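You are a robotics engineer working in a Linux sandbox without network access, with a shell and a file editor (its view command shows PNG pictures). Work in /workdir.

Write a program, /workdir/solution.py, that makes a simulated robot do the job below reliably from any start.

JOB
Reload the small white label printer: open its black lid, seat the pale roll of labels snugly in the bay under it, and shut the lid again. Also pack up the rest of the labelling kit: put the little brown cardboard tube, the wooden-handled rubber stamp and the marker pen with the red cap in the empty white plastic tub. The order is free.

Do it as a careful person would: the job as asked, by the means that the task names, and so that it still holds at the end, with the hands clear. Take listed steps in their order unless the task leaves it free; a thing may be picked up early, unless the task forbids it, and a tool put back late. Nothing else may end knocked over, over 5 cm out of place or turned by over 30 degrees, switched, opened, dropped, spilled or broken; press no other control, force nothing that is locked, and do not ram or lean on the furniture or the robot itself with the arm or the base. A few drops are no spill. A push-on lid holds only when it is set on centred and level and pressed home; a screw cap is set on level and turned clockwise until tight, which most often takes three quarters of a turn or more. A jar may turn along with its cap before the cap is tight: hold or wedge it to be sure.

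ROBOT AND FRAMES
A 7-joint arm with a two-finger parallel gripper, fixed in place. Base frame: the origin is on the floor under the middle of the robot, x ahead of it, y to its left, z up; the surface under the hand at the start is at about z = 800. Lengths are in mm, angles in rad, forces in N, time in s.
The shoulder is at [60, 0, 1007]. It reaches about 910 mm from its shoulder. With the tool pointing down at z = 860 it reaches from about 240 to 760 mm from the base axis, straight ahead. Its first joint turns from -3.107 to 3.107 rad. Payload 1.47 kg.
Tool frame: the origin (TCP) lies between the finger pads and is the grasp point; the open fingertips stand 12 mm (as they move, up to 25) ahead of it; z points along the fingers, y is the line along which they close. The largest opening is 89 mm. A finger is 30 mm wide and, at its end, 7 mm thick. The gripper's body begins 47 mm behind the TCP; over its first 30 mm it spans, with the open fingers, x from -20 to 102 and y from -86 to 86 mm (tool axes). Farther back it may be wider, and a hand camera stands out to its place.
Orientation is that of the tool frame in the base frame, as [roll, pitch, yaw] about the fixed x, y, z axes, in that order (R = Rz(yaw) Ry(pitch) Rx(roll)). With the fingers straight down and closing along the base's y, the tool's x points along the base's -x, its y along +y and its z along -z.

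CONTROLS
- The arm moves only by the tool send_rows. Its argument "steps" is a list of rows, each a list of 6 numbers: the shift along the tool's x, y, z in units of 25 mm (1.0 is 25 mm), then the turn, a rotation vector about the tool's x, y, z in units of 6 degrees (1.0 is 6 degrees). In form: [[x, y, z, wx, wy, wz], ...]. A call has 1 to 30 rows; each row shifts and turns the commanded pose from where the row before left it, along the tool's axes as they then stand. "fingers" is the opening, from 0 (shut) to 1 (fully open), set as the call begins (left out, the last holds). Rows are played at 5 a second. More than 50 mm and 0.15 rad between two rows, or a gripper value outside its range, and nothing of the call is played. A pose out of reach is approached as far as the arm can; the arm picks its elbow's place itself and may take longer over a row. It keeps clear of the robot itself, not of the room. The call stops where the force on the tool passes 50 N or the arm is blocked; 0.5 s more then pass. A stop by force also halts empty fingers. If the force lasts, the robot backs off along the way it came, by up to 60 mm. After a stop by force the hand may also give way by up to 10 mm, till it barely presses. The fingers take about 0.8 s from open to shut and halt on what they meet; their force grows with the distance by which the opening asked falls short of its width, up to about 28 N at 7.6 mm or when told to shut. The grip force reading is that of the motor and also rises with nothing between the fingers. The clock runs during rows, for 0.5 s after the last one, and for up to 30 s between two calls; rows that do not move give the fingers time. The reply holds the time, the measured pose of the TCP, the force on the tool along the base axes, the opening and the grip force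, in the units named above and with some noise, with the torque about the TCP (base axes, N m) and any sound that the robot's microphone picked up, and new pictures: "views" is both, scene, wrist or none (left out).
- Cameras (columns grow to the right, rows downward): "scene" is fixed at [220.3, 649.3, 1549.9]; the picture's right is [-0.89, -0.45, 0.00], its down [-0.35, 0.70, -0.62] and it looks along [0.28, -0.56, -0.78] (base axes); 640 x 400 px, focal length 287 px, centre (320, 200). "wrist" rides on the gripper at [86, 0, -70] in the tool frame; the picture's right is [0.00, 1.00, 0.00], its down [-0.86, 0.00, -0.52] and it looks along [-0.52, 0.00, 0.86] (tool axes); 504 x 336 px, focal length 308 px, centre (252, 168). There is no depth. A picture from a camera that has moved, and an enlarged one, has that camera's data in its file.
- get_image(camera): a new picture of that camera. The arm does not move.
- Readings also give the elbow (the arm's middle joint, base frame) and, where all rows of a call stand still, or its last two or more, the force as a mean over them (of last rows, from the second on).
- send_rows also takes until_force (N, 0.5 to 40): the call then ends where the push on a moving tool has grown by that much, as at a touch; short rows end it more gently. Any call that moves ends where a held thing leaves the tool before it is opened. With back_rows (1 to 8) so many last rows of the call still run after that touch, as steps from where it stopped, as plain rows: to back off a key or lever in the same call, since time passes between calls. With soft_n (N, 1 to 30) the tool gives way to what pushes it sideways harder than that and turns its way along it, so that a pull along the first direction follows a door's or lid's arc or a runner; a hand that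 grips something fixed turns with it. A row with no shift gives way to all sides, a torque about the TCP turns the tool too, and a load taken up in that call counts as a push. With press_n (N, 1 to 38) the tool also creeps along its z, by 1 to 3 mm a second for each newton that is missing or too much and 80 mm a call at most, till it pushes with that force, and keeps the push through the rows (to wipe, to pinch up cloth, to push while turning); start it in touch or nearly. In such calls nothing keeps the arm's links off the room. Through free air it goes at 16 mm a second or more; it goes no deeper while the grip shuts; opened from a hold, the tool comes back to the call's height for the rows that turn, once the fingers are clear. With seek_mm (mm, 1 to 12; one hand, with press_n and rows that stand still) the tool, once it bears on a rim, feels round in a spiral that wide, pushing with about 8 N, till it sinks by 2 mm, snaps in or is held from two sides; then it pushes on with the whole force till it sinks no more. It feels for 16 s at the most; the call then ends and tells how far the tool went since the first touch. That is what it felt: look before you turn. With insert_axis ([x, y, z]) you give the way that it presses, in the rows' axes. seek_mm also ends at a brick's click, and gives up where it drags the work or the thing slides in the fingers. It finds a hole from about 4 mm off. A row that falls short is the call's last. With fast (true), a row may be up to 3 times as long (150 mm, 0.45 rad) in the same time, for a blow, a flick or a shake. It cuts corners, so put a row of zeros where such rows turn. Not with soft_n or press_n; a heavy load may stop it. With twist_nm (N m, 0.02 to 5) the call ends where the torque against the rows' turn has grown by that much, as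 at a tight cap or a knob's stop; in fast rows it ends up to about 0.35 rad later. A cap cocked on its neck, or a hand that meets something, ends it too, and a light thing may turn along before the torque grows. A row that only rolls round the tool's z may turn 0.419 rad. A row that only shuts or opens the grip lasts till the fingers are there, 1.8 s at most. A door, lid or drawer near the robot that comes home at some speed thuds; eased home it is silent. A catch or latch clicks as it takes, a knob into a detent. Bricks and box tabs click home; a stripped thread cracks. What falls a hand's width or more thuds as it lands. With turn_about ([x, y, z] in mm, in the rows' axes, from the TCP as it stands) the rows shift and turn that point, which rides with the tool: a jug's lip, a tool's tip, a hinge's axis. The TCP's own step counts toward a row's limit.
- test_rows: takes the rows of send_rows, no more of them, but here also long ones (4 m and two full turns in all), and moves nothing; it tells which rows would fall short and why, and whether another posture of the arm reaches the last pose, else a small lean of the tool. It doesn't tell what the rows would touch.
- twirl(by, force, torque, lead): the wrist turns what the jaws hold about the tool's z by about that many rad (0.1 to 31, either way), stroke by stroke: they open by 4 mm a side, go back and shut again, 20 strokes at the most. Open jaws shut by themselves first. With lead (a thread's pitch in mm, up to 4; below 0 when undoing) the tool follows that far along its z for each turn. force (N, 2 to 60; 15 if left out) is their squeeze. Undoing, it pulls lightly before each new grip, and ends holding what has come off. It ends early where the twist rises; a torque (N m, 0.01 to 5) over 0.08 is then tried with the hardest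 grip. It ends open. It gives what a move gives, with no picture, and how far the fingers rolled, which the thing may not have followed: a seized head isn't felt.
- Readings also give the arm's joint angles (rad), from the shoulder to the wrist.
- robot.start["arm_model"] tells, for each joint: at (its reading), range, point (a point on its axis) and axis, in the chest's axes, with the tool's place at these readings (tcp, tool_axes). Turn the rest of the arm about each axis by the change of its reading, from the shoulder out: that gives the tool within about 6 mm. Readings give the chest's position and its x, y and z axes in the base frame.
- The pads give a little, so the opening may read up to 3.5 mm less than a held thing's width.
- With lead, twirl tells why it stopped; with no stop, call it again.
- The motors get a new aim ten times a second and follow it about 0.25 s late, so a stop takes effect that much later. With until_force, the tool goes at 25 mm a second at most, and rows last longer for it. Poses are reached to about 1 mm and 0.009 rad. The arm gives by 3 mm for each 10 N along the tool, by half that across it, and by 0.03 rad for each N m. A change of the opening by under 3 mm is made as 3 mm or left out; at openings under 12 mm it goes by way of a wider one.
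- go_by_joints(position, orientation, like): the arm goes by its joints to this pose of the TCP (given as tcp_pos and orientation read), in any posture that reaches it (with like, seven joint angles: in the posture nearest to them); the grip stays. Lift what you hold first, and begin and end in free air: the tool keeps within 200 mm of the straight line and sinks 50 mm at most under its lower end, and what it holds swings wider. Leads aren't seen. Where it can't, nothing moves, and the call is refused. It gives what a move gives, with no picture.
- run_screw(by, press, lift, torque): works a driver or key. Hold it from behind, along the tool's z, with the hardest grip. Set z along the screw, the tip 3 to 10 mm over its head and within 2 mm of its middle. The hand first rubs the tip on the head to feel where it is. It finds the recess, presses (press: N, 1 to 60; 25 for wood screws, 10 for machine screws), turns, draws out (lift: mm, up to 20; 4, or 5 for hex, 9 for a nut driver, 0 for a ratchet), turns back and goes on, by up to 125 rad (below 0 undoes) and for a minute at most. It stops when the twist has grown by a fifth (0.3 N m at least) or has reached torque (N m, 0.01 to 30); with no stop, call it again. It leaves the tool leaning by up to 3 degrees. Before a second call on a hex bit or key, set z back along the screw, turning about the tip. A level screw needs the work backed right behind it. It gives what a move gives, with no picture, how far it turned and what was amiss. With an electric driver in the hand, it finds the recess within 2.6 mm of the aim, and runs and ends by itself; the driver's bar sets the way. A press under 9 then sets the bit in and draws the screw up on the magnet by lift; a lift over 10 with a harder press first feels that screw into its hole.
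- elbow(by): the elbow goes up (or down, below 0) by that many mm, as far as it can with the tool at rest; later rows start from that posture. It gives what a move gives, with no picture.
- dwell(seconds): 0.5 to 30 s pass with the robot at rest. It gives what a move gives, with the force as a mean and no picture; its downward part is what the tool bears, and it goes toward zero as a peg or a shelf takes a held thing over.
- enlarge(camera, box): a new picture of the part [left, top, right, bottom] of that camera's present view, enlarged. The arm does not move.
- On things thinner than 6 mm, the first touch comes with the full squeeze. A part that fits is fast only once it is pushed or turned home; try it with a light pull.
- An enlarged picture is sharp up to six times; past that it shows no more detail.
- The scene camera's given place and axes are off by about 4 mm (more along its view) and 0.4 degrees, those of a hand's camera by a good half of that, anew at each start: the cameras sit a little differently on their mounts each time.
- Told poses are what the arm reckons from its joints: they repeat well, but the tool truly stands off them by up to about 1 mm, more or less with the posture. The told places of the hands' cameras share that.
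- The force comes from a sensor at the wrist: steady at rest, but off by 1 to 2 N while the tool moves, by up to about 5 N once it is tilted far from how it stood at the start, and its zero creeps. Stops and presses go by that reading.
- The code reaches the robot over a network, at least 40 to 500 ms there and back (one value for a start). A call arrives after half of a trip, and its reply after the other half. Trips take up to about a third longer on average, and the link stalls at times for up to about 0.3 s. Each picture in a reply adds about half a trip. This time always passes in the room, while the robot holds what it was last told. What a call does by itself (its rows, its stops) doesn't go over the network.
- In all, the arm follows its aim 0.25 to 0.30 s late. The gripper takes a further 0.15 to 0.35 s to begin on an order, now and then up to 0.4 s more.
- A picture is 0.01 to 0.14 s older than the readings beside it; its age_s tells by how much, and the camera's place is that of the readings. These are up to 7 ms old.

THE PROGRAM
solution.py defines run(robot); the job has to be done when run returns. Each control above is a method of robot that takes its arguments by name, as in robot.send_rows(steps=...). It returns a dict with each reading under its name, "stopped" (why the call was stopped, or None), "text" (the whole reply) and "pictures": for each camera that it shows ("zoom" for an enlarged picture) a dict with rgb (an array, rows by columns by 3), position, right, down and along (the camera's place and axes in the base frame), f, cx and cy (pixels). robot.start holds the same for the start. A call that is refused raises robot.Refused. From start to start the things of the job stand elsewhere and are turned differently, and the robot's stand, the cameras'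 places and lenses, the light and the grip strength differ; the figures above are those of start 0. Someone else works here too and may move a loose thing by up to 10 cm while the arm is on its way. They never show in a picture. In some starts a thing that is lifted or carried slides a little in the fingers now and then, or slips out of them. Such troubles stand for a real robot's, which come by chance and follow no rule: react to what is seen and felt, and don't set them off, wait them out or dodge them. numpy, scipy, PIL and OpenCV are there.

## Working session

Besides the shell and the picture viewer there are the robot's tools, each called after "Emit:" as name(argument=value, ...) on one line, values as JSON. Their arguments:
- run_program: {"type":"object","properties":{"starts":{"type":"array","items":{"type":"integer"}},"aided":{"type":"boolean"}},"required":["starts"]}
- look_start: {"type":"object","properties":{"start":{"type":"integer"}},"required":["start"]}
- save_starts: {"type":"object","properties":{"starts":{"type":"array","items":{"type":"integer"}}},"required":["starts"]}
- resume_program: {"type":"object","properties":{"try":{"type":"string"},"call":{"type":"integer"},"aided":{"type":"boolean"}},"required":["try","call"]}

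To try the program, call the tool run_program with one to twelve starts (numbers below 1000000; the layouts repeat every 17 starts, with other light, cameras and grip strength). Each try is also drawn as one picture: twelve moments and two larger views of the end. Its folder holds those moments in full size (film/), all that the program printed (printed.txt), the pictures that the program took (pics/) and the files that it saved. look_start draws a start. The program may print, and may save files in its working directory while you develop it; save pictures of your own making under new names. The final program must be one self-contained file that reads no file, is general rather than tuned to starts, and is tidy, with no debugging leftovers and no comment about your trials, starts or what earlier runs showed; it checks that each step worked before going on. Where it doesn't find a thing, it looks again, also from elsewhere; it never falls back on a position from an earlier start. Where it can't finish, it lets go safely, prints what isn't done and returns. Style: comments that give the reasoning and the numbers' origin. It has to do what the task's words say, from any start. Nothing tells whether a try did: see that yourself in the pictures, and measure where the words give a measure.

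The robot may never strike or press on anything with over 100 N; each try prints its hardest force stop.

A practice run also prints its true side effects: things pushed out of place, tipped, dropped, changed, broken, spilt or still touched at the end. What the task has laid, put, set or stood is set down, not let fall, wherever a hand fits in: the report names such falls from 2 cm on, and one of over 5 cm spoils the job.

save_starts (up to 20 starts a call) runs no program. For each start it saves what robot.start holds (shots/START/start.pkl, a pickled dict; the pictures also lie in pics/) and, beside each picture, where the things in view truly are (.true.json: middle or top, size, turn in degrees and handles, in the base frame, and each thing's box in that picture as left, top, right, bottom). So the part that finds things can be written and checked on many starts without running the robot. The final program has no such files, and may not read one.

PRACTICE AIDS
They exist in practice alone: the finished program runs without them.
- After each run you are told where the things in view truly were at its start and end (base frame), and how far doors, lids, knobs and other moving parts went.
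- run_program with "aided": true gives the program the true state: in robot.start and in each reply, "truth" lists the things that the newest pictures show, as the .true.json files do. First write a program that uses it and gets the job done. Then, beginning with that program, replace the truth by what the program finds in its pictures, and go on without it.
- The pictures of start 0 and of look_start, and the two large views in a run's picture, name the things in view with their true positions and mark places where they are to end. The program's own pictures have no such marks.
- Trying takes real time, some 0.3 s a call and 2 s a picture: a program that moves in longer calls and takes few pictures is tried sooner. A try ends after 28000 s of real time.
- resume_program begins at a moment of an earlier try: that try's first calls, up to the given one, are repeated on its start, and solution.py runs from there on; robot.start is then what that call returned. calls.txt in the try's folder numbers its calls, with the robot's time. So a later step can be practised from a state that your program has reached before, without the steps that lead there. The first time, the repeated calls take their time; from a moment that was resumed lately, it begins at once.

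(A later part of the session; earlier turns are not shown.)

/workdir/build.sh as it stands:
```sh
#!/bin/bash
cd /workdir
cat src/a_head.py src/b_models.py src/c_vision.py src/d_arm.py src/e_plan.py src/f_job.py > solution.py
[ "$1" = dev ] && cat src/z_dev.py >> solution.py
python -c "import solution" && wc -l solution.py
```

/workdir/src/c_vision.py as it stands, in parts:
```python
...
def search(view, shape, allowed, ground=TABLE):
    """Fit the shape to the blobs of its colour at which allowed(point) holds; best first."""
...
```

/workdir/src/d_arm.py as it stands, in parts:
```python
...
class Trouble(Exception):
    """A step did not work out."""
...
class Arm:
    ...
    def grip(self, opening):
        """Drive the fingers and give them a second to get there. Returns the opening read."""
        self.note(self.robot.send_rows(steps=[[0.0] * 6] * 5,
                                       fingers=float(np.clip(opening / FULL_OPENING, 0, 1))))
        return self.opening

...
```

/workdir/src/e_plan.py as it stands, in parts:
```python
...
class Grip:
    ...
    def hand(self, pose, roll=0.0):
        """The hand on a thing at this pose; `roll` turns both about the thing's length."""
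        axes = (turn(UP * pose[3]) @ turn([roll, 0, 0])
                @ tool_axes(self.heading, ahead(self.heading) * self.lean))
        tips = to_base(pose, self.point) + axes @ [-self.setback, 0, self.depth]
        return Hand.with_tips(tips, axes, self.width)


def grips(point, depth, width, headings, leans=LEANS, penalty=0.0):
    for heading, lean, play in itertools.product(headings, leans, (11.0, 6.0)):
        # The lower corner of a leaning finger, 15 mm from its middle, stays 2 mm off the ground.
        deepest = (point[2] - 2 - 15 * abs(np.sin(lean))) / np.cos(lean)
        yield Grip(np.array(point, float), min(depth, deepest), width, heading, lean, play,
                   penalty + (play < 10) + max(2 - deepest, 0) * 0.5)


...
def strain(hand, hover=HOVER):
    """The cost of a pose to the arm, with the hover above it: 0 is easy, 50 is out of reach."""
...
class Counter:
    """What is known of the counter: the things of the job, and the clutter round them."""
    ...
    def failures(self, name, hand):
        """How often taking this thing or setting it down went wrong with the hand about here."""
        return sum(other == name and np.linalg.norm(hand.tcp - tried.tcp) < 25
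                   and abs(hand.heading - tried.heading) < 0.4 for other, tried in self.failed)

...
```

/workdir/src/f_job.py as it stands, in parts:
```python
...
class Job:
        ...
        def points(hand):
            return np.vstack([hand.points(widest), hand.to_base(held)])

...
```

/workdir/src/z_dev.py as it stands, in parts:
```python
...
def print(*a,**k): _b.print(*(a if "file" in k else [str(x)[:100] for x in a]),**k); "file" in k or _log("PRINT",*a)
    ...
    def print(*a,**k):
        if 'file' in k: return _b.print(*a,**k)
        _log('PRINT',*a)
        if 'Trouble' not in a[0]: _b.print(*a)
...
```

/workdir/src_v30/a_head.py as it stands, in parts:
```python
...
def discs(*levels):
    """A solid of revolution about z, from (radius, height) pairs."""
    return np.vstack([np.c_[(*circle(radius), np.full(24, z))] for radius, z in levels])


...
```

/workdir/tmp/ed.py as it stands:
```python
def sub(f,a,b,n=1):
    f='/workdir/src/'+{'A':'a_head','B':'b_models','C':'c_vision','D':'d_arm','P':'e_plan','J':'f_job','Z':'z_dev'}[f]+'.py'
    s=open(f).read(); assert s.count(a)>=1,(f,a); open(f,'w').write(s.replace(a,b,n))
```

```bash
cd /workdir; cat src/a_head.py src/b_models.py src/d_arm.py
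```

```text
"""Reload the label printer and pack the rest of the labelling kit into the empty tub.

Everything is found with the hand camera, by fitting the outlines of simple solid models to
its pictures. Each thing is looked at again just before it is touched, since it may have been
moved, and every grip, set-down and lid stroke is checked before the next step begins.

Lengths are in mm, angles in rad, forces in N. A thing's own frame has its origin on the
surface that it rests on, x along its length and z up. Its pose is (x, y, z, yaw) in the base
frame. The hand's orientation is given as a heading (where its camera side points) and a lean
(a level vector: which way the fingertips tilt from straight down, and by how much).
"""
import copy
import itertools
from collections import defaultdict
from contextlib import suppress
from dataclasses import dataclass, replace
from functools import cached_property, lru_cache, partial

import cv2
import numpy as np
from scipy import ndimage
from scipy.spatial.transform import Rotation

TABLE = 800.0                           # height of the counter
UP = np.array([0.0, 0.0, 1.0])
UPRIGHT = np.zeros(3)                   # no lean


# ---------------------------------------------------------------------------------- geometry

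def ahead(angle):
    """The level unit vector with this heading."""
    return np.array([np.cos(angle), np.sin(angle), 0.0])


def wrap(angle, period=2 * np.pi):
    return (angle + period / 2) % period - period / 2


def turn(rotvec):
    return Rotation.from_rotvec(rotvec).as_matrix()


def to_base(pose, points):
    return np.asarray(points, float) @ turn(UP * pose[3]).T + pose[:3]


def to_own(pose, points):
    return (np.asarray(points, float) - pose[:3]) @ turn(UP * pose[3])


def tool_axes(heading, lean=UPRIGHT):
    return turn(np.cross(lean, UP)) @ turn(UP * heading) @ np.diag([1.0, -1.0, -1.0])


def heading_and_lean(axes):
    """The inverse of tool_axes."""
    level = axes[:, 2] * [1, 1, 0]
    size = np.linalg.norm(level)
    lean = level * np.arctan2(size, -axes[2, 2]) / max(size, 1e-9)
    x = turn(np.cross(UP, lean)) @ axes[:, 0]
    return np.arctan2(x[1], x[0]), lean


def box(xs, ys, zs):
    return np.array(list(itertools.product(xs, ys, zs)), float)


def circle(radius, count=24):
    angles = np.arange(count) * 2 * np.pi / count
    return radius * np.cos(angles), radius * np.sin(angles)


def rod(radius, start, end):
    """A cylinder that lies on the ground along x."""
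    y, z = circle(radius)
    return np.vstack([np.c_[np.full_like(y, x), y, z + radius] for x in (start, end)])


def discs(*levels):
    """A solid of revolution about z, from (radius, height) pairs."""
    return np.vstack([np.c_[(*circle(radius), np.full(24, z))] for radius, z in levels])


def rounded(half_x, half_y, radius, z):
    """A level rectangle with round corners."""
    x, y = circle(radius, 32)
    return np.c_[x + np.sign(x + 1e-6) * (half_x - radius),
                 y + np.sign(y + 1e-6) * (half_y - radius), np.full(32, z)]


def skin(solids, spacing):
    """Points about this far apart on the faces of the boxes that enclose these solids."""
    points = []
    for solid in solids:
        low, high = solid.min(0), solid.max(0)
        grid = box(*(np.linspace(a, b, max(round((b - a) / spacing), 1) + 1)
                     for a, b in zip(low, high)))
        points.append(grid[((grid == low) | (grid == high)).any(1)])
    return np.vstack(points)


def box_distance(points, solid):
    """Signed distance from the box that encloses the points of `solid`."""
    low, high = solid.min(0), solid.max(0)
    out = np.maximum(low - points, points - high)
    return np.linalg.norm(np.maximum(out, 0), axis=-1) + np.minimum(out.max(-1), 0)


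# ------------------------------------------------------------------------------------ models

@dataclass(eq=False)
class Shape:
    """A thing in one resting position, as convex parts. Later parts hide earlier ones."""
    parts: list                         # (colour, corner points)
    key: int                            # the part whose colour blob starts a search
    period: float                       # the turn after which it looks the same again
    grain: float                        # the step of a rough fit, finer than its narrowest part
    filled: tuple = None                # the parts that show one even colour (default: all)
    rings: tuple = (0.25, 0.65)         # where they show it, from the middle (0) to the outline (1)

    @cached_property
    def radius(self):
        return max(np.linalg.norm(points[:, :2], axis=1).max() for _, points in self.parts)

    def tipped(self, rotvec):
        """The same thing after it has fallen over by this rotation."""
        parts = [(colour, points @ turn(rotvec).T) for colour, points in self.parts]
        every = np.vstack([points for _, points in parts])
        shift = (every.min(0) + every.max(0)) / 2 * [1, 1, 0] + UP * every[:, 2].min()
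        return Shape([(colour, points - shift) for colour, points in parts],
                     self.key, 2 * np.pi, self.grain, self.filled)


# The sizes below are those of the things themselves.
ROLL_RADIUS, ROLL_LENGTH = 24.0, 57.0
TUBE_RADIUS, TUBE_LENGTH = 6.0, 57.0
PEN_RADIUS = 8.5
KNOB_RADIUS, KNOB_HEIGHT = 16.0, 62.0
TUB_HALF = np.array([92.5, 67.5])       # the outside of its 7 mm wide rim
TUB_CORNER, TUB_HEIGHT, TUB_FLOOR = 22.0, 60.0, 4.0
TUB_TAPER = 0.19                        # its walls draw in by 10 mm from rim to floor
# The printer's x runs from its paper tray to the hinge at its back.
HINGE = np.array([92.0, 0.0, 75.0])
BAY = np.array([53.0, 0.0, 14.0])       # middle of the floor of the 68 mm square bay
BAY_RIM, LID_TOP = 72.0, 78.0
BAY_SIDES = box(np.arange(20, 87, 3), (-36, 36), [BAY_RIM])
TAB, TAB_WIDTH, TAB_TOP = np.array([22.0, 0.0, 87.0]), 32.0, 94.0
LID_AJAR, LID_OPEN = np.radians([54, 105])      # half way, and at the hinge's stop

ROLL = Shape([("pale", rod(ROLL_RADIUS, -ROLL_LENGTH / 2, ROLL_LENGTH / 2))], 0, np.pi, 8)
ROLL_ON_END = Shape([("pale", discs((ROLL_RADIUS, 0), (ROLL_RADIUS, ROLL_LENGTH)))], 0, 0.1, 8)
TUBE = Shape([("wood", rod(TUBE_RADIUS, -TUBE_LENGTH / 2, TUBE_LENGTH / 2))], 0, np.pi, 5)
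PEN = Shape([("red", rod(PEN_RADIUS, -67, -59)), ("pale", rod(PEN_RADIUS, -59, 23)),
             ("red", rod(9, 25, 65))], 2, 2 * np.pi, 6)
STAMP = Shape([("wood", box((-30, 30), (-14, 14), (3, 18))),
               ("wood", discs((7.5, 18), (7.5, 36))),
               ("wood", discs((7.5, 36), (14.5, 54), (KNOB_RADIUS, KNOB_HEIGHT), (15, 68),
                              (11.5, 74), (5, 78)))],
              2, np.pi, 7, filled=(1, 2))       # the block bears a white label
# A fallen stamp rests on its knob and on a long or on a short edge of its block.
STAMP_ON_SIDE = STAMP.tipped([np.pi / 2, 0, 0])
STAMP_ON_END = STAMP.tipped([0, np.radians(107), 0])
TUB = Shape([("pale", rounded(*TUB_HALF, TUB_CORNER, TUB_HEIGHT - 1))], 0, np.pi, 20,
            rings=(0.8, 0.9))                   # what lies in it puts its floor in shadow


def swung(points, angle):
    """Points of the shut lid, once it is open by this angle."""
    return (np.asarray(points, float) - HINGE) @ turn([0, angle, 0]).T + HINGE


def printer_shape(lid_angle):
    body = np.vstack([rounded(41, 39, 6, z) for z in (10, 61)]) + [-27, 0, 0]
    return Shape([("green", box((-92, -68), (-33, 33), (33, 34))),
                  ("pale", box((14, 92), (-39, 39), (6, BAY_RIM))),
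                  ("pale", body),
                  ("dark", swung(box((14, 92), (-39, 39), (73, LID_TOP)), lid_angle)),
                  ("dark", swung(box((19, 25), (-16, 16), (LID_TOP, TAB_TOP)), lid_angle))],
                 2, 2 * np.pi, 8, filled=(0, 2, 3))     # the open bay is dark with shadow


PRINTER_SHUT, PRINTER_AJAR, PRINTER_OPEN = map(printer_shape, (0.0, LID_AJAR, LID_OPEN))

SHAPES = {"printer": [PRINTER_SHUT, PRINTER_AJAR, PRINTER_OPEN], "tub": [TUB],
          "roll": [ROLL, ROLL_ON_END], "pen": [PEN],
          "stamp": [STAMP, STAMP_ON_SIDE, STAMP_ON_END], "tube": [TUBE]}


@dataclass(eq=False)
class Thing:
    shape: Shape
    pose: np.ndarray
    score: float = 1.0                  # how well the picture matched, 0 to 1
    seen: float = 1.0                   # the share of its outline that was in the picture

    def solids(self):
        return [to_base(self.pose, points) for _, points in self.shape.parts]

    def distance(self, points):
        """Signed distance of base frame points from this thing; for the tub, from its wall."""
        own = to_own(self.pose, points)
        if self.shape is not TUB:
            return np.min([box_distance(own, solid) for _, solid in self.shape.parts], axis=0)
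        depth = TUB_HEIGHT - own[..., 2]
        across = np.abs(beyond_rim(own) + 3.5 + TUB_TAPER * np.maximum(depth, 0)) - 3.5
        return np.where(depth > 0, across, np.hypot(np.maximum(across, 0), depth))


def beyond_rim(own):
    """How far points in the tub's frame lie outside its rim, seen from above."""
    out = np.abs(own[..., :2]) - TUB_HALF + TUB_CORNER
    return (np.linalg.norm(np.maximum(out, 0), axis=-1) + np.minimum(out.max(-1), 0)
            - TUB_CORNER)


CAMERA = np.array([86.0, 0.0, -70.0])   # in the tool frame
CAMERA_TILT = np.arcsin(0.5174)         # it looks back toward the fingertips by this much
FULL_OPENING = 89.0


def tip_length(opening):
    """How far the fingertips stand ahead of the TCP: 12 mm wide open, 25 mm at most.

    The fingers swing on 55 mm links, which stand straight at an opening of 18 mm.
    """
    return np.sqrt(55.0 ** 2 - (opening / 2 - 9) ** 2) - 30.0


def finger_boxes(opening):
    """Both fingers in the tool frame: tip plate, the rib on its back, joint, link and knuckle."""
    tip, half = tip_length(opening), opening / 2
    one = [box((-15, 15), (half, half + 7), (tip - 38, tip)),
           box((-8, 8), (half + 7, half + 14), (tip - 38, tip - 7)),
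           box((-16, 16), (half, half + 19), (tip - 57, tip - 35)),
           box((-12, 12), (half + 12, half + 34), (tip - 68, tip - 54)),
           box((-7, 7), (half + 30, min(half + 50, 86)), (tip - 85, tip - 64))]
    return one + [solid * [1, -1, 1] for solid in one]


# Palm, housing, wrist, the block on the housing's back, the camera's bracket and the camera.
HAND_BODY = [box((-24, 24), (-51, 51), (-85, -47)), box((-35, 35), (-50, 50), (-147, -85)),
             box((-42, 42), (-50, 50), (-220, -147)), box((-56, -35), (-18, 18), (-120, -83)),
             box((35, 72), (-10, 10), (-125, -88)), box((72, 110), (-18, 18), (-100, -62))]


@lru_cache
def hand_points(opening):
    """Points all over the hand, in the tool frame."""
    return np.vstack([skin(finger_boxes(opening), 12), skin(HAND_BODY, 20)])


# --------------------------------------------------------------------------------------- arm

SHOULDER = np.array([60.0, 0.0, 1007.0])
UPPER_ARM, FOREARM = 298.0, 351.0
WRIST_BALL = discs((20, -52), (45, -32), (55, 0))[::3]          # its lower half, from its centre
LEAST_REACH, EASY_REACH, FULL_REACH = 170.0, 595.0, 625.0       # from shoulder to wrist centre
EASY_TWIST, FULL_TWIST = np.radians([145, 170])                 # the last joint stops at 175


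class Trouble(Exception):
    """A step did not work out."""


class FellShort(Trouble):
    """The arm did not get all the way, though the hand met nothing."""


def azimuth(point):
    return np.arctan2(point[1] - SHOULDER[1], point[0] - SHOULDER[0])


@dataclass(eq=False)
class Hand:
    """A pose of the hand. Its heading is not wrapped, so that turns keep off the joint's stop."""
    tcp: np.ndarray
    heading: float
    lean: np.ndarray

    @classmethod
    def of(cls, tcp, axes, twist=0.0):
        return cls(np.array(tcp, float), *heading_and_lean(axes)).unwound(twist)

    @classmethod
    def with_tips(cls, point, axes, opening):
        """The pose that has the middle of the fingertips at this point."""
        return cls.of(point - axes[:, 2] * tip_length(opening), axes)

    @classmethod
    def looking_down(cls, camera, heading):
        """The pose that has the camera at this point, looking straight down."""
        axes = tool_axes(heading, ahead(heading) * CAMERA_TILT)
        return cls.of(camera - axes @ CAMERA, axes)

    @cached_property
    def axes(self):
        return tool_axes(self.heading, self.lean)

    def unwound(self, twist=0.0):
        """The same pose, its heading written within half a turn of outward plus `twist`."""
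        middle = azimuth(self.tcp) + twist
        return Hand(self.tcp, middle + wrap(self.heading - middle), self.lean)

    def shifted(self, by):
        return Hand(self.tcp + by, self.heading, self.lean)

    def to_base(self, points):
        return points @ self.axes.T + self.tcp

    def to_tool(self, points):
        return (points - self.tcp) @ self.axes

    def twist(self):
        return abs(self.heading - azimuth(self.tcp))

    def wrist(self):
        """From shoulder to wrist centre, which lies 247 mm behind the TCP and 76 mm inward."""
        along = self.axes[:, 2]
        outward = self.tcp - SHOULDER
        outward = outward - along * (outward @ along)
        return self.tcp - 247 * along - 76 * outward / np.linalg.norm(outward) - SHOULDER

    def reach(self):
        return np.linalg.norm(self.wrist())

    def points(self, opening):
        """Points all over the hand and the wrist, in the base frame."""
        return np.vstack([self.to_base(hand_points(opening)), SHOULDER + self.wrist() + WRIST_BALL])

    def elbow_back(self):
        """How far behind the shoulder the raised elbow comes, toward the scene camera's mast."""
        reach = self.reach()
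        bend = (UPPER_ARM ** 2 + reach ** 2 - FOREARM ** 2) / (2 * UPPER_ARM * reach)
        return -UPPER_ARM * np.cos(np.arcsin(self.wrist()[2] / reach) + np.arccos(min(bend, 1)))

    def within_reach(self):
        """This pose, drawn toward the robot as far as the arm needs."""
        hand = self
        while hand.reach() > FULL_REACH and hand.tcp[0] > 400:
            hand = hand.shifted(-5 * ahead(azimuth(hand.tcp)))
        return hand

    def way_to(self, goal, step):
        """Poses up to the goal, at most `step` mm and 0.135 rad apart (a row may turn 0.15)."""
        shift, spin, tilt = goal.tcp - self.tcp, goal.heading - self.heading, goal.lean - self.lean
        turned = np.hypot(spin, np.linalg.norm(tilt))
        count = int(max(np.linalg.norm(shift) / step, turned / 0.135)) + 1
        return [Hand(self.tcp + t * shift, self.heading + t * spin, self.lean + t * tilt)
                for t in np.arange(1, count + 1) / count]


class Arm:
    def __init__(self, robot):
        self.robot = robot
        self.note(robot.start)

    def note(self, reply):
        axes = Rotation.from_euler("xyz", reply["orientation"]).as_matrix()
        self.hand = Hand.of(reply["tcp_pos"], axes, twist=-reply["joint angles"][6])
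        self.opening = reply["width"]
        self.reply = reply
        return reply

    def follow(self, goals, step=45, opening=None, **options):
        """Go through these poses in straight lines. Returns why it stopped early, if it did."""
        way = [self.hand]
        for goal in goals:
            way += way[-1].way_to(goal, step)
        if opening is not None:
            options["fingers"] = float(np.clip(opening / FULL_OPENING, 0, 1))
        for first in range(1, len(way), 30):
            part = [self.hand] + way[first:first + 30]
            rows = [[*a.to_tool(b.tcp) / 25,
                     *Rotation.from_matrix(a.axes.T @ b.axes).as_rotvec(degrees=True) / 6]
                    for a, b in zip(part, part[1:])]
            reply = self.note(self.robot.send_rows(steps=np.array(rows).tolist(), **options))
            if reply["stopped"]:
                return reply["stopped"].split(";")[0]
            # At the limit of its reach or of a joint, the arm falls short without a stop.
            if (np.linalg.norm(self.hand.tcp - part[-1].tcp) > 6
                    or np.abs(self.hand.axes - part[-1].axes).max() > 0.06):
                return "the arm fell short"
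        return None

    def move(self, *goals, **options):
        stop = self.follow(goals, **options)
        if stop:
            raise Trouble(f"a move ended early: {stop}")

    def swing(self, *goals, **options):
        """A move through free air. If the arm's posture stops it, raise the elbow and go on."""
        if abs(self.reply["joint angles"][2]) > 0.9:    # the elbow has drifted down to one side
            self.note(self.robot.elbow(by=200))
        for again in (False, True):
            if again:
                self.note(self.robot.elbow(by=200))
                goals, options["step"] = goals[-2:], 20
            stop = self.follow(goals, **options)
            if not stop:
                return
            if "force" in stop or "held thing left" in stop:
                raise Trouble(f"a move ended early: {stop}")
        raise FellShort(f"a move ended early: {stop}")

    def grip(self, opening):
        """Drive the fingers and give them a second to get there. Returns the opening read."""
        self.note(self.robot.send_rows(steps=[[0.0] * 6] * 5,
                                       fingers=float(np.clip(opening / FULL_OPENING, 0, 1))))
        return self.opening

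    def press(self, limit):
        """Push down, harder and harder, till something clicks or the force reaches the limit."""
        for _ in range(12):             # the arm gives by 3 mm for each 10 N, so 2 mm add 7 N
            reply = self.note(self.robot.send_rows(steps=[[0, 0, 2 / 25, 0, 0, 0], [0.0] * 6]))
            if "click" in str(reply.get("heard")):
                return True
            if reply["stopped"] or reply["contact_force"][2] > limit:
                break
        return False

    def picture(self):
        """A picture of the hand camera. The still row lets the arm settle for it."""
        return self.note(self.robot.send_rows(steps=[[0.0] * 6], views="wrist"))

    def unwind(self):
        """Get back to the plain posture if shoulder or wrist has flipped over.

        They can flip when they pass through their straight position, and then soon meet a stop.
        The change is made high over the mat, with the upper arm upright so that it sweeps little.
        """
        joints = self.reply["joint angles"]
        if max(abs(joints[2]), abs(joints[4])) < 2.0 and joints[5] > -0.3:
            return
        angle = float(np.clip(azimuth(self.hand.tcp), 0.2, 0.6))
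        point = SHOULDER + 430 * ahead(angle) + 160 * UP
        raised = self.hand.shifted(UP * (point - self.hand.tcp)).within_reach()
        self.follow([raised, replace(raised, tcp=point)])
        with suppress(self.robot.Refused):
            self.note(self.robot.go_by_joints(
                position=point.tolist(), orientation=[np.pi, 0.0, angle],
                like=[angle, -0.1, 0.0, 1.6, 0.0, 1.6, 0.0]))
```

```bash
cd /workdir; cat src/c_vision.py src/z_dev.py; cat setup.sh; ls runs | tail -20
```

```text
# ------------------------------------------------------------------------------------ vision

MAT_DRIFT = np.array([0.15, 0.015, 0.015])


def ramp(value, low, high):
    """0 at `low`, 1 at `high`, straight in between."""
    return np.clip((value - low) / (high - low), 0, 1)


def blur(image, sigma):
    return cv2.GaussianBlur(image, (0, 0), sigma)


def log_colour(rgb):
    """Brightness, red over green and green over blue, as logarithms: light only shifts them."""
    log = np.log(rgb + 4)
    return np.stack([log.mean(-1), log[..., 0] - log[..., 1], log[..., 1] - log[..., 2]], -1)


def mat_colour(colours, guess):
    """The commonest colour near `guess`."""
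    colours = colours[::4, ::4].reshape(-1, 3)
    for spread in ([0.3, 0.04, 0.04], [0.15, 0.03, 0.03], [0.1, 0.03, 0.03]):
        weights = np.exp(-0.5 * (((colours - guess) / spread) ** 2).sum(1)) + 1e-12
        guess = weights @ colours / weights.sum()
    return guess


def bare_ground(colours):
    """1 on large smooth areas. Fruit, crates and bowls are full of edges."""
    colours = blur(colours, 1.0) * np.float32([1, 2, 2])
    slope = np.sqrt((np.array(np.gradient(colours, axis=(0, 1))) ** 2).sum((0, 3)))
    smooth = cv2.morphologyEx(np.uint8(slope < 0.03), cv2.MORPH_OPEN, np.ones((5, 5)))
    _, areas, sizes, _ = cv2.connectedComponentsWithStats(smooth)
    return np.float32(sizes[areas, cv2.CC_STAT_AREA] > 4000) * smooth


class View:
    """A picture of the hand camera, with its colours taken relative to the grey mat."""

    def __init__(self, reply, mat=None, offset=(0.0, 0.0), held=()):
        picture = reply["pictures"]["wrist"]
        self.axes = np.array([picture[k] for k in ("right", "down", "along")], float)
        self.position = np.array(picture["position"], float) + np.dot(offset, self.axes[:2])
        self.focal = picture["f"]
        self.centre = np.array([picture["cx"], picture["cy"]]) - 0.5    # as array indices
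        rgb = blur(picture["rgb"].astype(np.float32), 0.6)
        self.size = rgb.shape[:2]
        self.picture = np.uint8(np.sqrt(255 * rgb))     # with the shadows lifted
        colours = log_colour(rgb)
        if mat is None:                 # the mat fills most of the middle of a first view
            rows, columns = self.size
            middle = colours[rows // 8:rows * 5 // 8, columns // 3:columns * 5 // 6]
            mat = mat_colour(colours, np.median(middle.reshape(-1, 3), axis=0))
        # Exposure changes a little with the view, tint hardly does.
        self.mat = mat + np.clip(mat_colour(colours, mat) - mat, -MAT_DRIFT, MAT_DRIFT)
        light, warm, yellow = np.moveaxis((colours - self.mat).astype(np.float32), -1, 0)
        # Typical (light, warm, yellow): white things (0.7, 0, 0.1), the tub (0.55, -0.07, 0),
        # wood and card (0.3, 0.18, 0.35), the cap (0, 0.9, 0.1), the tray (-0.35, -0.35, 0.2).
        pale = (ramp(light, 0.12, 0.35) * ramp(np.abs(warm), 0.2, 0.13)
                * ramp(yellow, 0.33, 0.25) * ramp(warm + yellow, -0.22, -0.14))
        self.bare = bare_ground(colours)
        self.match = {
            "pale": pale, "dark": 1 - pale,
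            "wood": ramp(yellow, 0.14, 0.25) * ramp(warm, 0.03, 0.1) * ramp(warm, 0.6, 0.45),
            "red": ramp(warm - yellow, 0.1, 0.3) * ramp(warm, 0.2, 0.35),
            "green": ramp(warm, -0.08, -0.2),
            "mat": self.bare * (np.abs(light) < 0.25) * (np.hypot(warm, yellow) < 0.045)}
        # Edges are placed on plain differences, which blur alike on both of their sides. Each
        # is scaled so that a clear edge of that colour gives a step of about 2.
        scale = np.exp(self.mat[0] + np.array([[2, 1], [-1, 1], [-1, -2]]) @ self.mat[1:] / 3)
        red, green, blue = np.moveaxis(rgb / scale.astype(np.float32), -1, 0)
        self.edge = {"pale": (red + green + blue) * 1.3, "wood": (red - blue) * 5,
                     "red": (red - green) * 4, "green": (green - red) * 16}
        self.blurred = {}
        # Fruit skin has white highlights, so its green is spread a little to cover them.
        self.fruit = blur(ramp(yellow - warm, 0.15, 0.35) * self.match["green"], 4) > 0.12
        tcp = np.array(reply["tcp_pos"], float)
        axes = Rotation.from_euler("xyz", reply["orientation"]).as_matrix()
        own = [solid @ axes.T + tcp for solid in finger_boxes(reply["width"]) + list(held)]
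        self.visible = 1 - self.cover(own, 5).astype(np.float32)

    def project(self, points):
        local = (points - self.position) @ self.axes.T
        return self.centre + self.focal * local[..., :2] / np.maximum(local[..., 2:], 5)

    def on_level(self, pixel, height):
        """Where the ray through a pixel meets the level plane at this height."""
        ray = (pixel - self.centre) / self.focal @ self.axes[:2] + self.axes[2]
        return self.position + ray * (height - self.position[2]) / np.minimum(ray[..., 2:], -1e-3)

    def pixel_size(self, points):
        return np.maximum((points - self.position) @ self.axes[2], 5) / self.focal

    def cover(self, solids, margin=0):
        """The pixels that these convex solids cover."""
        mask = np.zeros(self.size, np.uint8)
        for solid in solids:
            corners = np.clip(self.project(solid), -5000, 5000).round().astype(np.int32)
            cv2.fillConvexPoly(mask, cv2.convexHull(corners), 1)
        return cv2.dilate(mask, np.ones((2 * margin + 1,) * 2, np.uint8))

    def without(self, things):
        """This view, with the parts that these things take up left out."""
        view = copy.copy(self)
        solids = [solid for thing in things for solid in thing.solids()]
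        view.visible = self.visible * (1 - self.cover(solids, 2))
        return view

    def share(self, image, points):
        """The mean of an image over those of the points that are in view."""
        pixels = self.project(points)[None]
        shown = self.sample(self.visible, pixels)
        return (self.sample(image, pixels) * shown).sum() / (shown.sum() + 0.5)

    def ground_map(self, things):
        """1 on bare ground and on these things, -1 on clutter, 0 where it does not show."""
        known, near = self.bare > 0, self.bare > 0
        for thing in things:            # fruit may hang over the tub's rim
            own = ~self.fruit if thing.shape is TUB else True
            known = known | (self.cover(thing.solids()) > 0) & own
            near = near | (self.cover(thing.solids(), 8) > 0) & own
        # Mere lines, such as the mat's border and the edges of shadows, are no clutter.
        disc = cv2.getStructuringElement(cv2.MORPH_ELLIPSE, (17, 17))
        clutter = cv2.morphologyEx(np.uint8(~near), cv2.MORPH_OPEN, disc)
        return (np.float32(known) - clutter) * self.visible

    @staticmethod
    def sample(image, pixels, outside=0.0):
        pixels = np.ascontiguousarray(pixels, np.float32)
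        return cv2.remap(image, pixels, None, cv2.INTER_LINEAR, borderValue=outside)

    def edge_map(self, colour, reach):
        """The edge image of a colour, smoothed to suit samples `reach` pixels off the edge."""
        step = max(round(np.log2(reach) * 2), 0)
        if (colour, step) not in self.blurred:
            self.blurred[colour, step] = blur(self.edge[colour], 0.55 * 2 ** (step / 2))
        return self.blurred[colour, step]


def surface_points(first, second):
    """Points on the surfaces that show in two views, taken side by side 45 mm apart."""
    baseline = second.position - first.position
    right = baseline / np.linalg.norm(baseline)
    down = np.cross(first.axes[2], right)
    axes = np.array([right, down / np.linalg.norm(down), np.cross(right, down)])
    lens = np.diag([first.focal, first.focal, 1.0])
    lens[:2, 2] = first.centre
    # Both are turned so that their rows run along the baseline. The matcher needs a left margin.
    pair = []
    for view in (first, second):
        warp = lens @ axes @ view.axes.T @ np.linalg.inv(lens)
        turned = cv2.warpPerspective(view.picture, warp, view.size[::-1])
        pair.append(np.pad(turned, ((0, 0), (96, 0), (0, 0))))
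    # Shifts of 16 to 96 pixels cover depths of 860 to 145 mm. The rest are the usual settings.
    matcher = cv2.StereoSGBM_create(minDisparity=16, numDisparities=80, blockSize=7,
                                    P1=1200, P2=4700, disp12MaxDiff=1, preFilterCap=31,
                                    uniquenessRatio=15, speckleWindowSize=150, speckleRange=1)
    shifts = matcher.compute(*pair)[:, 96:] / 16
    rows, columns = np.indices(first.size)
    rays = np.stack([columns, rows, np.ones(first.size)], -1) @ np.linalg.inv(lens).T @ axes
    depths = first.focal * np.linalg.norm(baseline) / np.maximum(shifts, 16)
    points = first.position + depths[..., None] * rays
    shown = [view.sample(view.visible, view.project(points)) > 0.9 for view in (first, second)]
    return points[(shifts >= 16) & shown[0] & shown[1]]


class Template:
    """What a shape should look like near one pose: points on its outline and inside it."""

    def __init__(self, view, shape, pose):
        self.view = view
        hulls = []
        for _, points in shape.parts:
            pixels = view.project(to_base(pose, points)).astype(np.float32)
            order = cv2.convexHull(pixels, returnPoints=False)[:, 0]
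            sides = np.roll(pixels[order], -1, 0) - pixels[order]
            lengths = np.linalg.norm(sides, axis=1) + 1e-6
            normals = sides[:, ::-1] * [1, -1] / lengths[:, None]
            hulls.append((points[order], lengths, normals, (normals * pixels[order]).sum(1)))
        colours = np.array([colour for colour, _ in shape.parts] + ["none"])

        def part_at(pixels):
            top = np.full(len(pixels), -1)
            for index, (_, _, normals, limits) in enumerate(hulls):
                top[(pixels @ normals.T <= limits).all(1)] = index
            return top

        spacing = sum(hull[1].sum() for hull in hulls) / 140
        self.outline, self.inside = [], []
        for index, (corners, lengths, normals, _) in enumerate(hulls):
            ends = np.cumsum(lengths)
            along = np.arange(0.5 * min(spacing, ends[-1]), ends[-1], spacing)
            side = np.searchsorted(ends, along)
            share = ((ends[side] - along) / lengths[side])[:, None]
            points = corners[side] * share + np.roll(corners, -1, 0)[side] * (1 - share)
            pixels, normals = view.project(to_base(pose, points)), normals[side]
            within, beyond = part_at(pixels - normals), colours[part_at(pixels + 2 * normals)]
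            colour = colours[index]
            keep = (within == index) & (beyond != colour)
            if colour == "dark":        # the lid is as dark as the mat: only its edge on white
                keep, normals = keep & (beyond == "pale"), -normals
            if keep.any():
                self.outline.append(("pale" if colour == "dark" else colour,
                                     points[keep], normals[keep]))
            if shape.filled is None or index in shape.filled:
                middle = points.mean(0)
                inner = np.vstack([middle + (points[::3] - middle) * k for k in shape.rings])
                inner = inner[part_at(view.project(to_base(pose, inner))) == index]
                if len(inner):
                    self.inside.append((colour, inner))

    def pixels(self, poses, points):
        cos, sin = np.cos(poses[:, 3:]), np.sin(poses[:, 3:])
        x, y, z = points.T
        turned = np.stack([cos * x - sin * y, sin * x + cos * y, z + 0 * cos], -1)
        return self.view.project(turned + poses[:, None, :3])

    def rate(self, poses, reach):
        """(match, share of the outline in view) for each pose.

        The match is the colour step across the outline, `reach` pixels to either side, times
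        the share of the inside that has the right colour.
        """
        view = self.view
        steps, shown, fills, fill_shown = [], [], [], []
        for colour, points, normals in self.outline:
            pixels, image = self.pixels(poses, points), view.edge_map(colour, reach)
            inner, outer = pixels - reach * normals, pixels + reach * normals
            steps.append(np.tanh(view.sample(image, inner) - view.sample(image, outer)))
            shown.append(view.sample(view.visible, inner) * view.sample(view.visible, outer))
        for colour, points in self.inside:
            pixels = self.pixels(poses, points)
            fills.append(view.sample(view.match[colour], pixels))
            fill_shown.append(view.sample(view.visible, pixels))
        if not steps or not fills:
            return np.zeros(len(poses)), np.zeros(len(poses))
        steps, shown, fills, fill_shown = map(np.hstack, (steps, shown, fills, fill_shown))
        step = np.maximum((steps * shown).sum(1), 0) / (shown.sum(1) + 3)
        fill = (fills * fill_shown).sum(1) / (fill_shown.sum(1) + 0.5)
        return step * fill, shown.mean(1)


def best_nearby(view, shape, pose, step, turns):
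    """The best pose on a grid two steps to each side, and `turns` steps round."""
    shifts, spins = np.arange(-2, 3) * step, np.arange(-turns, turns + 1) * step / shape.radius
    poses = pose + np.array(list(itertools.product(shifts, shifts, [0], spins)))
    reach = max(max(step, 1.8) / view.pixel_size(pose[:3]), 1.5)    # models are good to 2 mm
    score, seen = Template(view, shape, pose).rate(poses, reach)
    best = np.argmax(score * ramp(seen, 0.2, 0.5))      # do not slide out of the picture
    return Thing(shape, poses[best], score[best], seen[best])


def rated(view, thing, slack):
    """The thing as it stands, rated by a view in which it may be off by `slack` mm."""
    reach = max(slack / view.pixel_size(thing.pose[:3]), 1.5)
    [score], [seen] = Template(view, thing.shape, thing.pose).rate(thing.pose[None], reach)
    return replace(thing, score=score, seen=seen)


def refine(view, thing, step=None):
    """Fit a thing that lies within two steps of its given pose, to a quarter of a mm."""
    step = step or thing.shape.grain
    while step > 0.15:
        thing = best_nearby(view, thing.shape, thing.pose, step, 2)
        step *= 0.55
    return thing


def search(view, shape, allowed, ground=TABLE):
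    """Fit the shape to the blobs of its colour at which allowed(point) holds; best first."""
    colour, points = shape.parts[shape.key]
    half = np.ptp(points, axis=0)[:2].min() / 2
    key = points.mean(0) * [1, 1, 0] + UP * (points[:, 2].max() - min(half, 12))
    radius = half / view.pixel_size(view.on_level(view.centre, ground + key[2]))
    shrink = max(radius / 4, 1)         # blobs show as well in a smaller picture
    image = cv2.resize(view.match[colour] * view.visible, None, fx=1 / shrink, fy=1 / shrink,
                       interpolation=cv2.INTER_AREA)
    blobs = blur(image, 0.7 * radius / shrink) - blur(image, 1.8 * radius / shrink)
    rough = []
    for _ in range(30):
        row, column = np.unravel_index(blobs.argmax(), blobs.shape)
        if blobs[row, column] < 0.1 or len(rough) == 8:
            break
        cv2.circle(blobs, (int(column), int(row)), int(1.5 * radius / shrink) + 1, 0, -1)
        spot = view.on_level((np.array([column, row]) + 0.5) * shrink - 0.5, ground + key[2])
        if allowed(spot):
            starts = [np.append(spot - turn(UP * yaw) @ key, yaw)
                      for yaw in np.arange(0, shape.period - 0.01, np.pi / 12)]
            rough.append(max((best_nearby(view, shape, pose, shape.grain, 1) for pose in starts),
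                             key=trust))
    return sorted((refine(view, thing) for thing in rough if thing.score > 0.15),
                  key=trust, reverse=True)


def surrounded(view, thing, colour, margin):
    """The share of a ring round the thing, this far outside it, that shows a colour."""
    x, y = circle(thing.shape.radius + margin, 96)
    return view.without([thing]).share(view.match[colour], to_base(thing.pose, np.c_[x, y, 0 * x]))


def trust(thing):
    """A match counts for less where much of the thing was hidden."""
    return thing.score * (0.4 + 0.6 * ramp(thing.seen, 0.3, 0.9))




# ---- development hook
import pickle as _pk, time as _time
_NAME={'printer':'label printer','tub':'empty white tub','roll':'label roll','pen':'marker pen','stamp':'rubber stamp','tube':'spent roll core'}
np.set_printoptions(suppress=True)
_KNOWN={'stopped', 'text', 'time_s', 'tcp_pos', 'orientation', 'contact_force', 'wrist_torque', 'width', 'finger_force', 'joint angles', 'elbow', 'chest position', 'chest axes', 'pictures', 'arm_model','truth','mean force',"joints allow a turn about the tool's z of"}
_LOG=[]; _TRUTH={}; _F=None
def _log(*a): print(*a,file=_F); _F.flush()
_note=Arm.note
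def _note2(self,reply):
    for t in reply.get('truth',[]) or []: _TRUTH[t['name']]=t
    r=_note(self,reply)
    _log(f"t{reply['time_s']:.1f} tcp{np.round(self.hand.tcp,1)} h{np.degrees(self.hand.heading):.0f} l{np.degrees(self.hand.lean[:2]).round()} F{reply['contact_force']} w{reply['width']} g{reply['finger_force']} q{np.round(reply['joint angles'],1)} {(reply['stopped'] or '')[:60]}", *[f'{k}={v}' for k,v in reply.items() if k not in _KNOWN])
    return r
Arm.note=_note2
_look=Job.look
def _look2(self):
    v=_look(self)
    r=dict(self.arm.reply); r['pictures']={'wrist':r['pictures']['wrist']}
    _LOG.append(dict(reply=r,truth=dict(_TRUTH),mat=self.mat,offset=self.offset.copy(),held=self.load.solids if self.load else (),load=self.load and self.load.name,
        things={n:([i for i,s in enumerate(SHAPES[n]) if s is t.shape] or [0])[0:1]+list(t.pose) for n,t in self.things.items()}))
    _log(f'LOOK {len(_LOG)-1} mat {v.mat.round(2)}', self.load and _TRUTH.get(_NAME[self.load.name]) and 'in hand '+str(self.arm.hand.to_tool(np.array(_TRUTH[_NAME[self.load.name]]['centre'])).round(1)) or '')
    return v
Job.look=_look2
def _report(self,name,new):
    t=_TRUTH.get(_NAME[name]); e=''
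    if t:
        e=f"err {new.pose[0]-t['centre'][0]:.1f} {new.pose[1]-t['centre'][1]:.1f} {np.degrees(wrap(new.pose[3]-np.radians(t['yaw']+(90 if name=='printer' else 0)),new.shape.period)):.1f}"
    _log(f"   FIT {name} {[i for i,s in enumerate(SHAPES[name]) if s is new.shape]} {new.score:.2f} seen {new.seen:.2f} {new.pose.round(1)} {e}")
_accept=Job.accept
def _accept2(self,name,thing):
    if thing: _report(self,name,thing)
    return _accept(self,name,thing)
Job.accept=_accept2
_recheck=Job.recheck
def _recheck2(self,view,name,exactly=True):
    old=self.things[name]; _recheck(self,view,name,exactly)
    if self.things[name] is not old: _report(self,name,self.things[name])
    if name in self.astray: _log('   ASTRAY',name)
Job.recheck=_recheck2
_sd=Job.set_down
def _sd2(self,hand,early):
    _log('SETDOWN',self.load.name,hand.tcp.round(1)); _sd(self,hand,early)
Job.set_down=_sd2
_sl=Job.see_lid
def _sl2(self):
    r=_sl(self); _report(self,'printer',self.things['printer']); return r
Job.see_lid=_sl2
import builtins as _b
def print(*a,**k): _b.print(*(a if "file" in k else [str(x)[:100] for x in a]),**k); "file" in k or _log("PRINT",*a)
_run=run
def run(robot):
    global _F
    _F=open('log.txt','w')
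    try: _run(robot)
    finally:
        _pk.dump(_LOG,open('looks.pkl','wb'))
import os as _os
if _os.path.exists('/workdir/tmp/SURVEY_ONLY') or 'SURVEY_ONLY' in globals():
    def _run(robot):
        job=Job(robot)
        for step in (job.survey,job.calibrate,*[partial(job.inspect,n) for n in ('tub','pen','tube','stamp','roll')]): job.attempt(step)
        job.look()

if 'DROPS' in globals().get('SETUP',''):
    import sys as _sys
    _left=dict(pen=2,tube=2,stamp=2,roll=2); _swing=Arm.swing; _rng=np.random.default_rng()
    def _swing2(self,*goals,**o):
        f=_sys._getframe(2); job=f.f_locals.get('self')
        if f.f_code.co_name in ('pack','put_roll_in','carry') and job.load and _left[job.load.name]>0:
            _left[job.load.name]-=1
            way=[self.hand]
            for g in goals: way+=way[-1].way_to(g,o['step'])
            k=int(_rng.uniform(0.3,0.95)*len(way)); self.follow(way[1:k+1])
            _log('DROP',job.load.name,self.hand.tcp.round())
            self.follow(way[k+1:k+3] or way[-1:],opening=job.load.grip.width+10); self.grip(job.load.grip.width+10)
            raise Trouble('drop')
        _swing(self,*goals,**o)
    Arm.swing=_swing2
    def print(*a,**k):
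        if 'file' in k: return _b.print(*a,**k)
        _log('PRINT',*a)
        if 'Trouble' not in a[0]: _b.print(*a)
elif 'SETUP' in globals():
    _cal=Job.calibrate
    def _topple(job,side):
        st=job.inspect('stamp'); d=ahead(st.pose[3]+side)
        if d@(np.array([450,300,800])-st.pose[:3])<0: d=-d
        h=Hand.with_tips(st.pose[:3]+UP*62-d*45,tool_axes(azimuth(st.pose)),0)
        job.travel(h.shifted(UP*60),0); job.arm.move(h); job.arm.move(h.shifted(d*75),step=10); job.arm.move(job.arm.hand.shifted(UP*100))
    def _on_end(job):
        job.inspect('roll')
        g=next(iter(job.counter.grip_costs('roll',list(grips((0,0,ROLL_RADIUS),10,2*ROLL_RADIUS,ACROSS,[STEEP-np.pi/2])))))
        job.take('roll',g); job.load.shape,job.load.grip=ROLL_ON_END,GRIPS[ROLL_ON_END][0]; job.put_on_mat()
    def _roll_at(job,own,yaw,drop=False):
        job.inspect('roll'); p=job.things['printer'].pose
        g=next(iter(job.counter.grip_costs('roll',list(grips((0,0,ROLL_RADIUS),0 if drop else 10,2*ROLL_RADIUS,ACROSS,[0.0])))))
        job.take('roll',g)
        h=min((g.hand(np.append(to_base(p,own),p[3]+yaw+k)) for k in (0,np.pi)),key=strain)
        job.travel(h.shifted(UP*60))
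        if drop:
            job.arm.follow([h],step=3,until_force=3); job.arm.grip(70); job.feel_load(); job.arm.move(job.arm.hand.shifted(UP*80))
        else: job.set_down(h,25)
    def _drop(job,dy,dx=0,yaw=0):
        job.see_lid(); job.open_lid(); job.see_lid()
        for _ in range(3):
            try: job.take_roll(); break
            except Trouble: job.back_off()
        p=job.things['printer'].pose
        h=job.over(p,BAY[0]-3+dx,BAY_RIM+55,ROLL_LENGTH).shifted(dy*ahead(p[3]+np.pi/2)); h=Hand(h.tcp,h.heading+yaw,h.lean)
        job.travel(h); job.arm.grip(70); job.feel_load()
    def _cal2(job):
        _cal(job); Job.calibrate=_cal
        exec(SETUP,{**globals(),'job':job}); _log('SETUP DONE'); print('setup done',job.arm.reply['time_s'])
    Job.calibrate=_cal2
    if 'NOKIT' in SETUP: KIT=()
#!/bin/bash
cd /workdir; ./build.sh dev
python - "$1" <<'P'
import sys
s=open('/workdir/solution.py').read().replace('# ---- development hook','SETUP=%r\n# ---- development hook'%sys.argv[1])
open('/workdir/solution.py','w').write(s)
P
034_start1
034_start2
034_start3
034_start4
034_start5
034_start6
034_start7
035_start130
036_start10
036_start11
036_start12
036_start13
036_start14
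036_start15
036_start16
036_start8
036_start9
037_start14
038_start16
039_start0
```

```bash
cd /workdir; cut -c1-170 runs/038_start16/log.txt | grep -v '^LOOK' | sed -n 1,400p | grep -n -E 'PRINT|FIT tube|SETDOWN|w1[0-9]\.' | head -50
```

```text
50:   FIT tube [0] 0.89 seen 1.00 [663.7  22.4 800.    0.6] err 0.7 -1.6 -0.7
70:   FIT tube [0] 0.88 seen 0.91 [661.4  23.4 800.    0.6] err -1.6 -0.6 -0.2
73:t365.2 tcp[658.   20.1 831.9] h33 l[10.  6.] F[0.6, 0.3, 3.2] w15.1 g27.6 q[-0.5  0.5  0.5  1.9 -0.2  0.6 -0.4] 
74:t366.4 tcp[656.1  20.7 857.6] h34 l[10.  7.] F[0.0, 0.3, -0.7] w15.1 g27.1 q[-0.5  0.5  0.5  1.9 -0.2  0.7 -0.5] 
75:t370.0 tcp[682.1 -30.3 946.7] h31 l[-3. 27.] F[-0.2, -0.1, -0.8] w15.1 g27.3 q[-0.6  0.8  0.6  1.2  0.   1.4 -0.6] 
76:t371.0 tcp[682.  -30.4 947. ] h32 l[-3. 27.] F[-0.1, -0.1, -0.8] w15.1 g27.2 q[-0.6  0.8  0.6  1.2  0.   1.4 -0.6] 
78:PRINT Trouble: the tub is not where it was
79:t375.0 tcp[614.8 118.7 879.6] h0 l[12.  0.] F[0.3, 0.3, -0.9] w14.9 g26.3 q[-0.2  0.3  0.5  2.  -0.3  0.7  0.4] 
80:SETDOWN tube [615.  120.  829.5]
81:t377.4 tcp[615.4 119.7 842. ] h-0 l[12. -0.] F[1.5, -0.3, 1.3] w14.9 g25.9 q[-0.2  0.4  0.4  2.  -0.4  0.6  0.5] 
82:t379.3 tcp[615.3 120.  836.1] h0 l[12.  0.] F[1.6, 0.2, 1.4] w14.3 g25.8 q[-0.2  0.4  0.4  2.  -0.4  0.6  0.5] stopped in row 6: the force on the tool changed by as much 
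83:t381.1 tcp[614.9 120.7 837.2] h0 l[12.  0.] F[0.4, 0.1, -0.1] w14.3 g24.4 q[-0.2  0.4  0.4  2.  -0.4  0.6  0.5] 
105:   FIT tube [0] 0.22 seen 1.00 [619.7 125.3 800.    0.1] err -1.3 1.3 -0.2
132:   FIT tube [0] 0.14 seen 0.45 [ 371.9 -281.1  800.    -0. ] err -249.1 -405.1 -6.4
151:   FIT tube [0] 0.07 seen 1.00 [ 534.6 -286.   800.     3. ] err -86.4 -410.0 -12.6
161:PRINT Trouble: the tube is nowhere to be seen
182:SETDOWN stamp [629.1  69.3 876.6]
230:SETDOWN roll [535.   -8.  893.4]
289:   FIT tube [0] 0.18 seen 1.00 [619.4 125.6 800.    0.1] err -1.6 1.6 0.2
316:   FIT tube [0] 0.15 seen 0.37 [ 371.5 -280.4  800.     0. ] err -249.5 -404.4 -4.7
331:   FIT tube [0] 0.08 seen 1.00 [ 345.6 -269.   800.     0.1] err -275.4 -393.0 -1.1
340:PRINT Trouble: the tube is nowhere to be seen
344:PRINT Not done: the tube is not in the tub
```

```bash
cd /workdir; python - <<'P'
import re,glob,collections
import numpy as np
# widths right after grip (g>15) in dev logs
W=collections.Counter()
for f in glob.glob('runs/0[23]*/log.txt'):
    prev=0
    for l in open(f):
        m=re.search(r' w([\d.]+) g([\d.]+)',l)
        if m:
            w,g=map(float,m.groups())
            if g>15 and prev<=15: W[round(w*2)/2]+=1
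            prev=g
print(sorted(W.items()))
P
```

```text
[(0.0, 299), (12.0, 27), (12.5, 8), (15.0, 1), (16.5, 42), (17.0, 45), (17.5, 6), (18.0, 1), (20.0, 1), (20.5, 1), (30.5, 2), (31.0, 42), (31.5, 14), (32.0, 52), (47.5, 7), (48.0, 1), (56.0, 17), (56.5, 10), (57.0, 74), (57.5, 11), (58.0, 1)]
```

```bash
cd /workdir/tmp; python - <<'P'
from ed import sub
sub('P','''yield from grips(0.9 * end + 0.1 * block.mean(0), 12, 17.0, crosswise, penalty=6.0)''',
'''yield from grips(0.9 * end + 0.1 * block.mean(0), 12, 19.0, crosswise, penalty=6.0)''')
sub('P','''            risk = self.risk(name, hand.points(grip.opening())[None])[0]
''','''            # Open fingers may straddle the tub's wall, which only shows once they are shut.
            risk = max(self.risk(name, hand.points(opening)[None])[0]
                       for opening in (grip.opening(), grip.width))
''')
sub('P','''            cost = (self.risk(name, hand.points(0) + shifts).max() + strain(hand) + abs(side) / 3
                    + self.risk(name, body + shifts).mean() + 25 * self.failures(name, hand))
''','''            room = (thing.pose[:3] + shifts[-1] + discs((30, 10)))[:, None]
            cost = (self.risk(name, hand.points(0) + shifts).max() + strain(hand) + abs(side) / 3
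                    + self.risk(name, body + shifts).mean() + 2 * self.risk(name, room).mean()
                    + 25 * self.failures(name, hand))
''')
sub('J','''        self.blocked = defaultdict(int)         # grips in a row that were stopped on the way down
''','''        self.blocked = defaultdict(int)         # grips in a row that something got in the way of
''')
sub('J','''        self.blocked[name] = 0
        self.astray[name] = pose[:3]    # should the fingers push it or miss it
        if abs(self.arm.grip(grip.width - 8) - grip.width) > 4.5:
            self.arm.grip(grip.opening())
            raise Trouble(f"the fingers missed the {name}")
''','''        self.astray[name] = pose[:3]    # should the fingers push it or miss it
        # The pads give by up to 3.5 mm. A tub's wall that is caught along with it adds 3 mm.
        excess = self.arm.grip(grip.width - 8) - grip.width
        if not -4.5 < excess < 2.2:
            self.blocked[name] += excess > 0
            self.arm.grip(grip.opening())
            raise Trouble(f"the fingers did not get the {name}, or not it alone")
        self.blocked[name] = 0
''')
sub('J','''If two grips in a row have not got down to a thing, push it out of its corner.''','''If two grips in a row have not got at a thing, push it out of its corner.''')
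P
cd ..; ./build.sh dev
```

```text
1718 solution.py
```

Emit:
resume_program(try="036_start16", call=117, aided=true)

```text
start 16: the program ran to its end; ended at 738 s after 226 calls; force stops 0; side effects: none; picture: runs/040_start16/film.png
truly, at the start (base frame, mm): label roll lid middle [535.0, -8.0, 876.0], turned to -0.0 degrees (shut 0.0, open 105.0); label roll middle [487.0, 215.0, 824.0], turned 101.0 degrees; spent roll core middle [588.0, 248.0, 806.0], turned 81.0 degrees; empty white tub middle [710.0, -57.0, 830.0], turned -70.0 degrees; rubber stamp middle [451.0, 87.0, 839.0], turned 140.0 degrees; marker pen middle [466.0, 417.0, 809.0], turned -33.0 degrees; label printer middle [486.0, -3.0, 836.0], turned -96.0 degrees; avocado middle [649.0, -253.0, 942.0], turned -144.0 degrees; avocado middle [690.0, -257.0, 977.0], turned 74.0 degrees; dark cucumber middle [633.0, -186.0, 816.0], turned -13.0 degrees; avocado middle [702.0, -237.0, 921.0], turned 106.0 degrees; avocado middle [741.0, -222.0, 955.0], turned 85.0 degrees
truly, at the end (base frame, mm): label roll lid middle [535.0, -9.0, 876.0], turned to 0.0 degrees (shut 0.0, open 105.0); spent roll core middle [663.0, 26.0, 806.0], turned 33.0 degrees; empty white tub middle [726.0, -43.0, 830.0], turned -57.0 degrees; rubber stamp middle [697.0, -25.0, 843.0], turned 99.0 degrees; marker pen middle [727.0, -34.0, 814.0], turned 98.0 degrees; label printer middle [486.0, -3.0, 836.0], turned -97.0 degrees; avocado middle [649.0, -253.0, 942.0], turned -144.0 degrees; avocado middle [690.0, -257.0, 977.0], turned 74.0 degrees; dark cucumber middle [633.0, -186.0, 816.0], turned -13.0 degrees; avocado middle [702.0, -237.0, 921.0], turned 106.0 degrees; avocado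 middle [741.0, -222.0, 955.0], turned 85.0 degrees; avocado middle [727.0, -271.0, 958.0], turned 75.0 degrees; avocado middle [670.0, -318.0, 955.0], turned 95.0 degrees; deep enamel bowl middle [698.0, -304.0, 898.0], turned 84.0 degrees; lettuce middle [455.0, -376.0, 920.0], turned 84.0 degrees; lime middle [780.0, 138.0, 829.0], turned 167.0 degrees
truly, parts that move: label roll lid turns from 0 (shut) to 105 (open) degrees: -0 at the start, -0 to 101.2 on the way, 0 at the end; water mister trigger turns from 0 (shut) to 20 (open) degrees: -0 at the start, -0 to -0 on the way, -0 at the end
Trouble: the fingers did not get the tube, or not it alone
Trouble: the tube is nowhere to be seen
Trouble: the tube is nowhere to be seen
Not done: the tube is not in the tub
```

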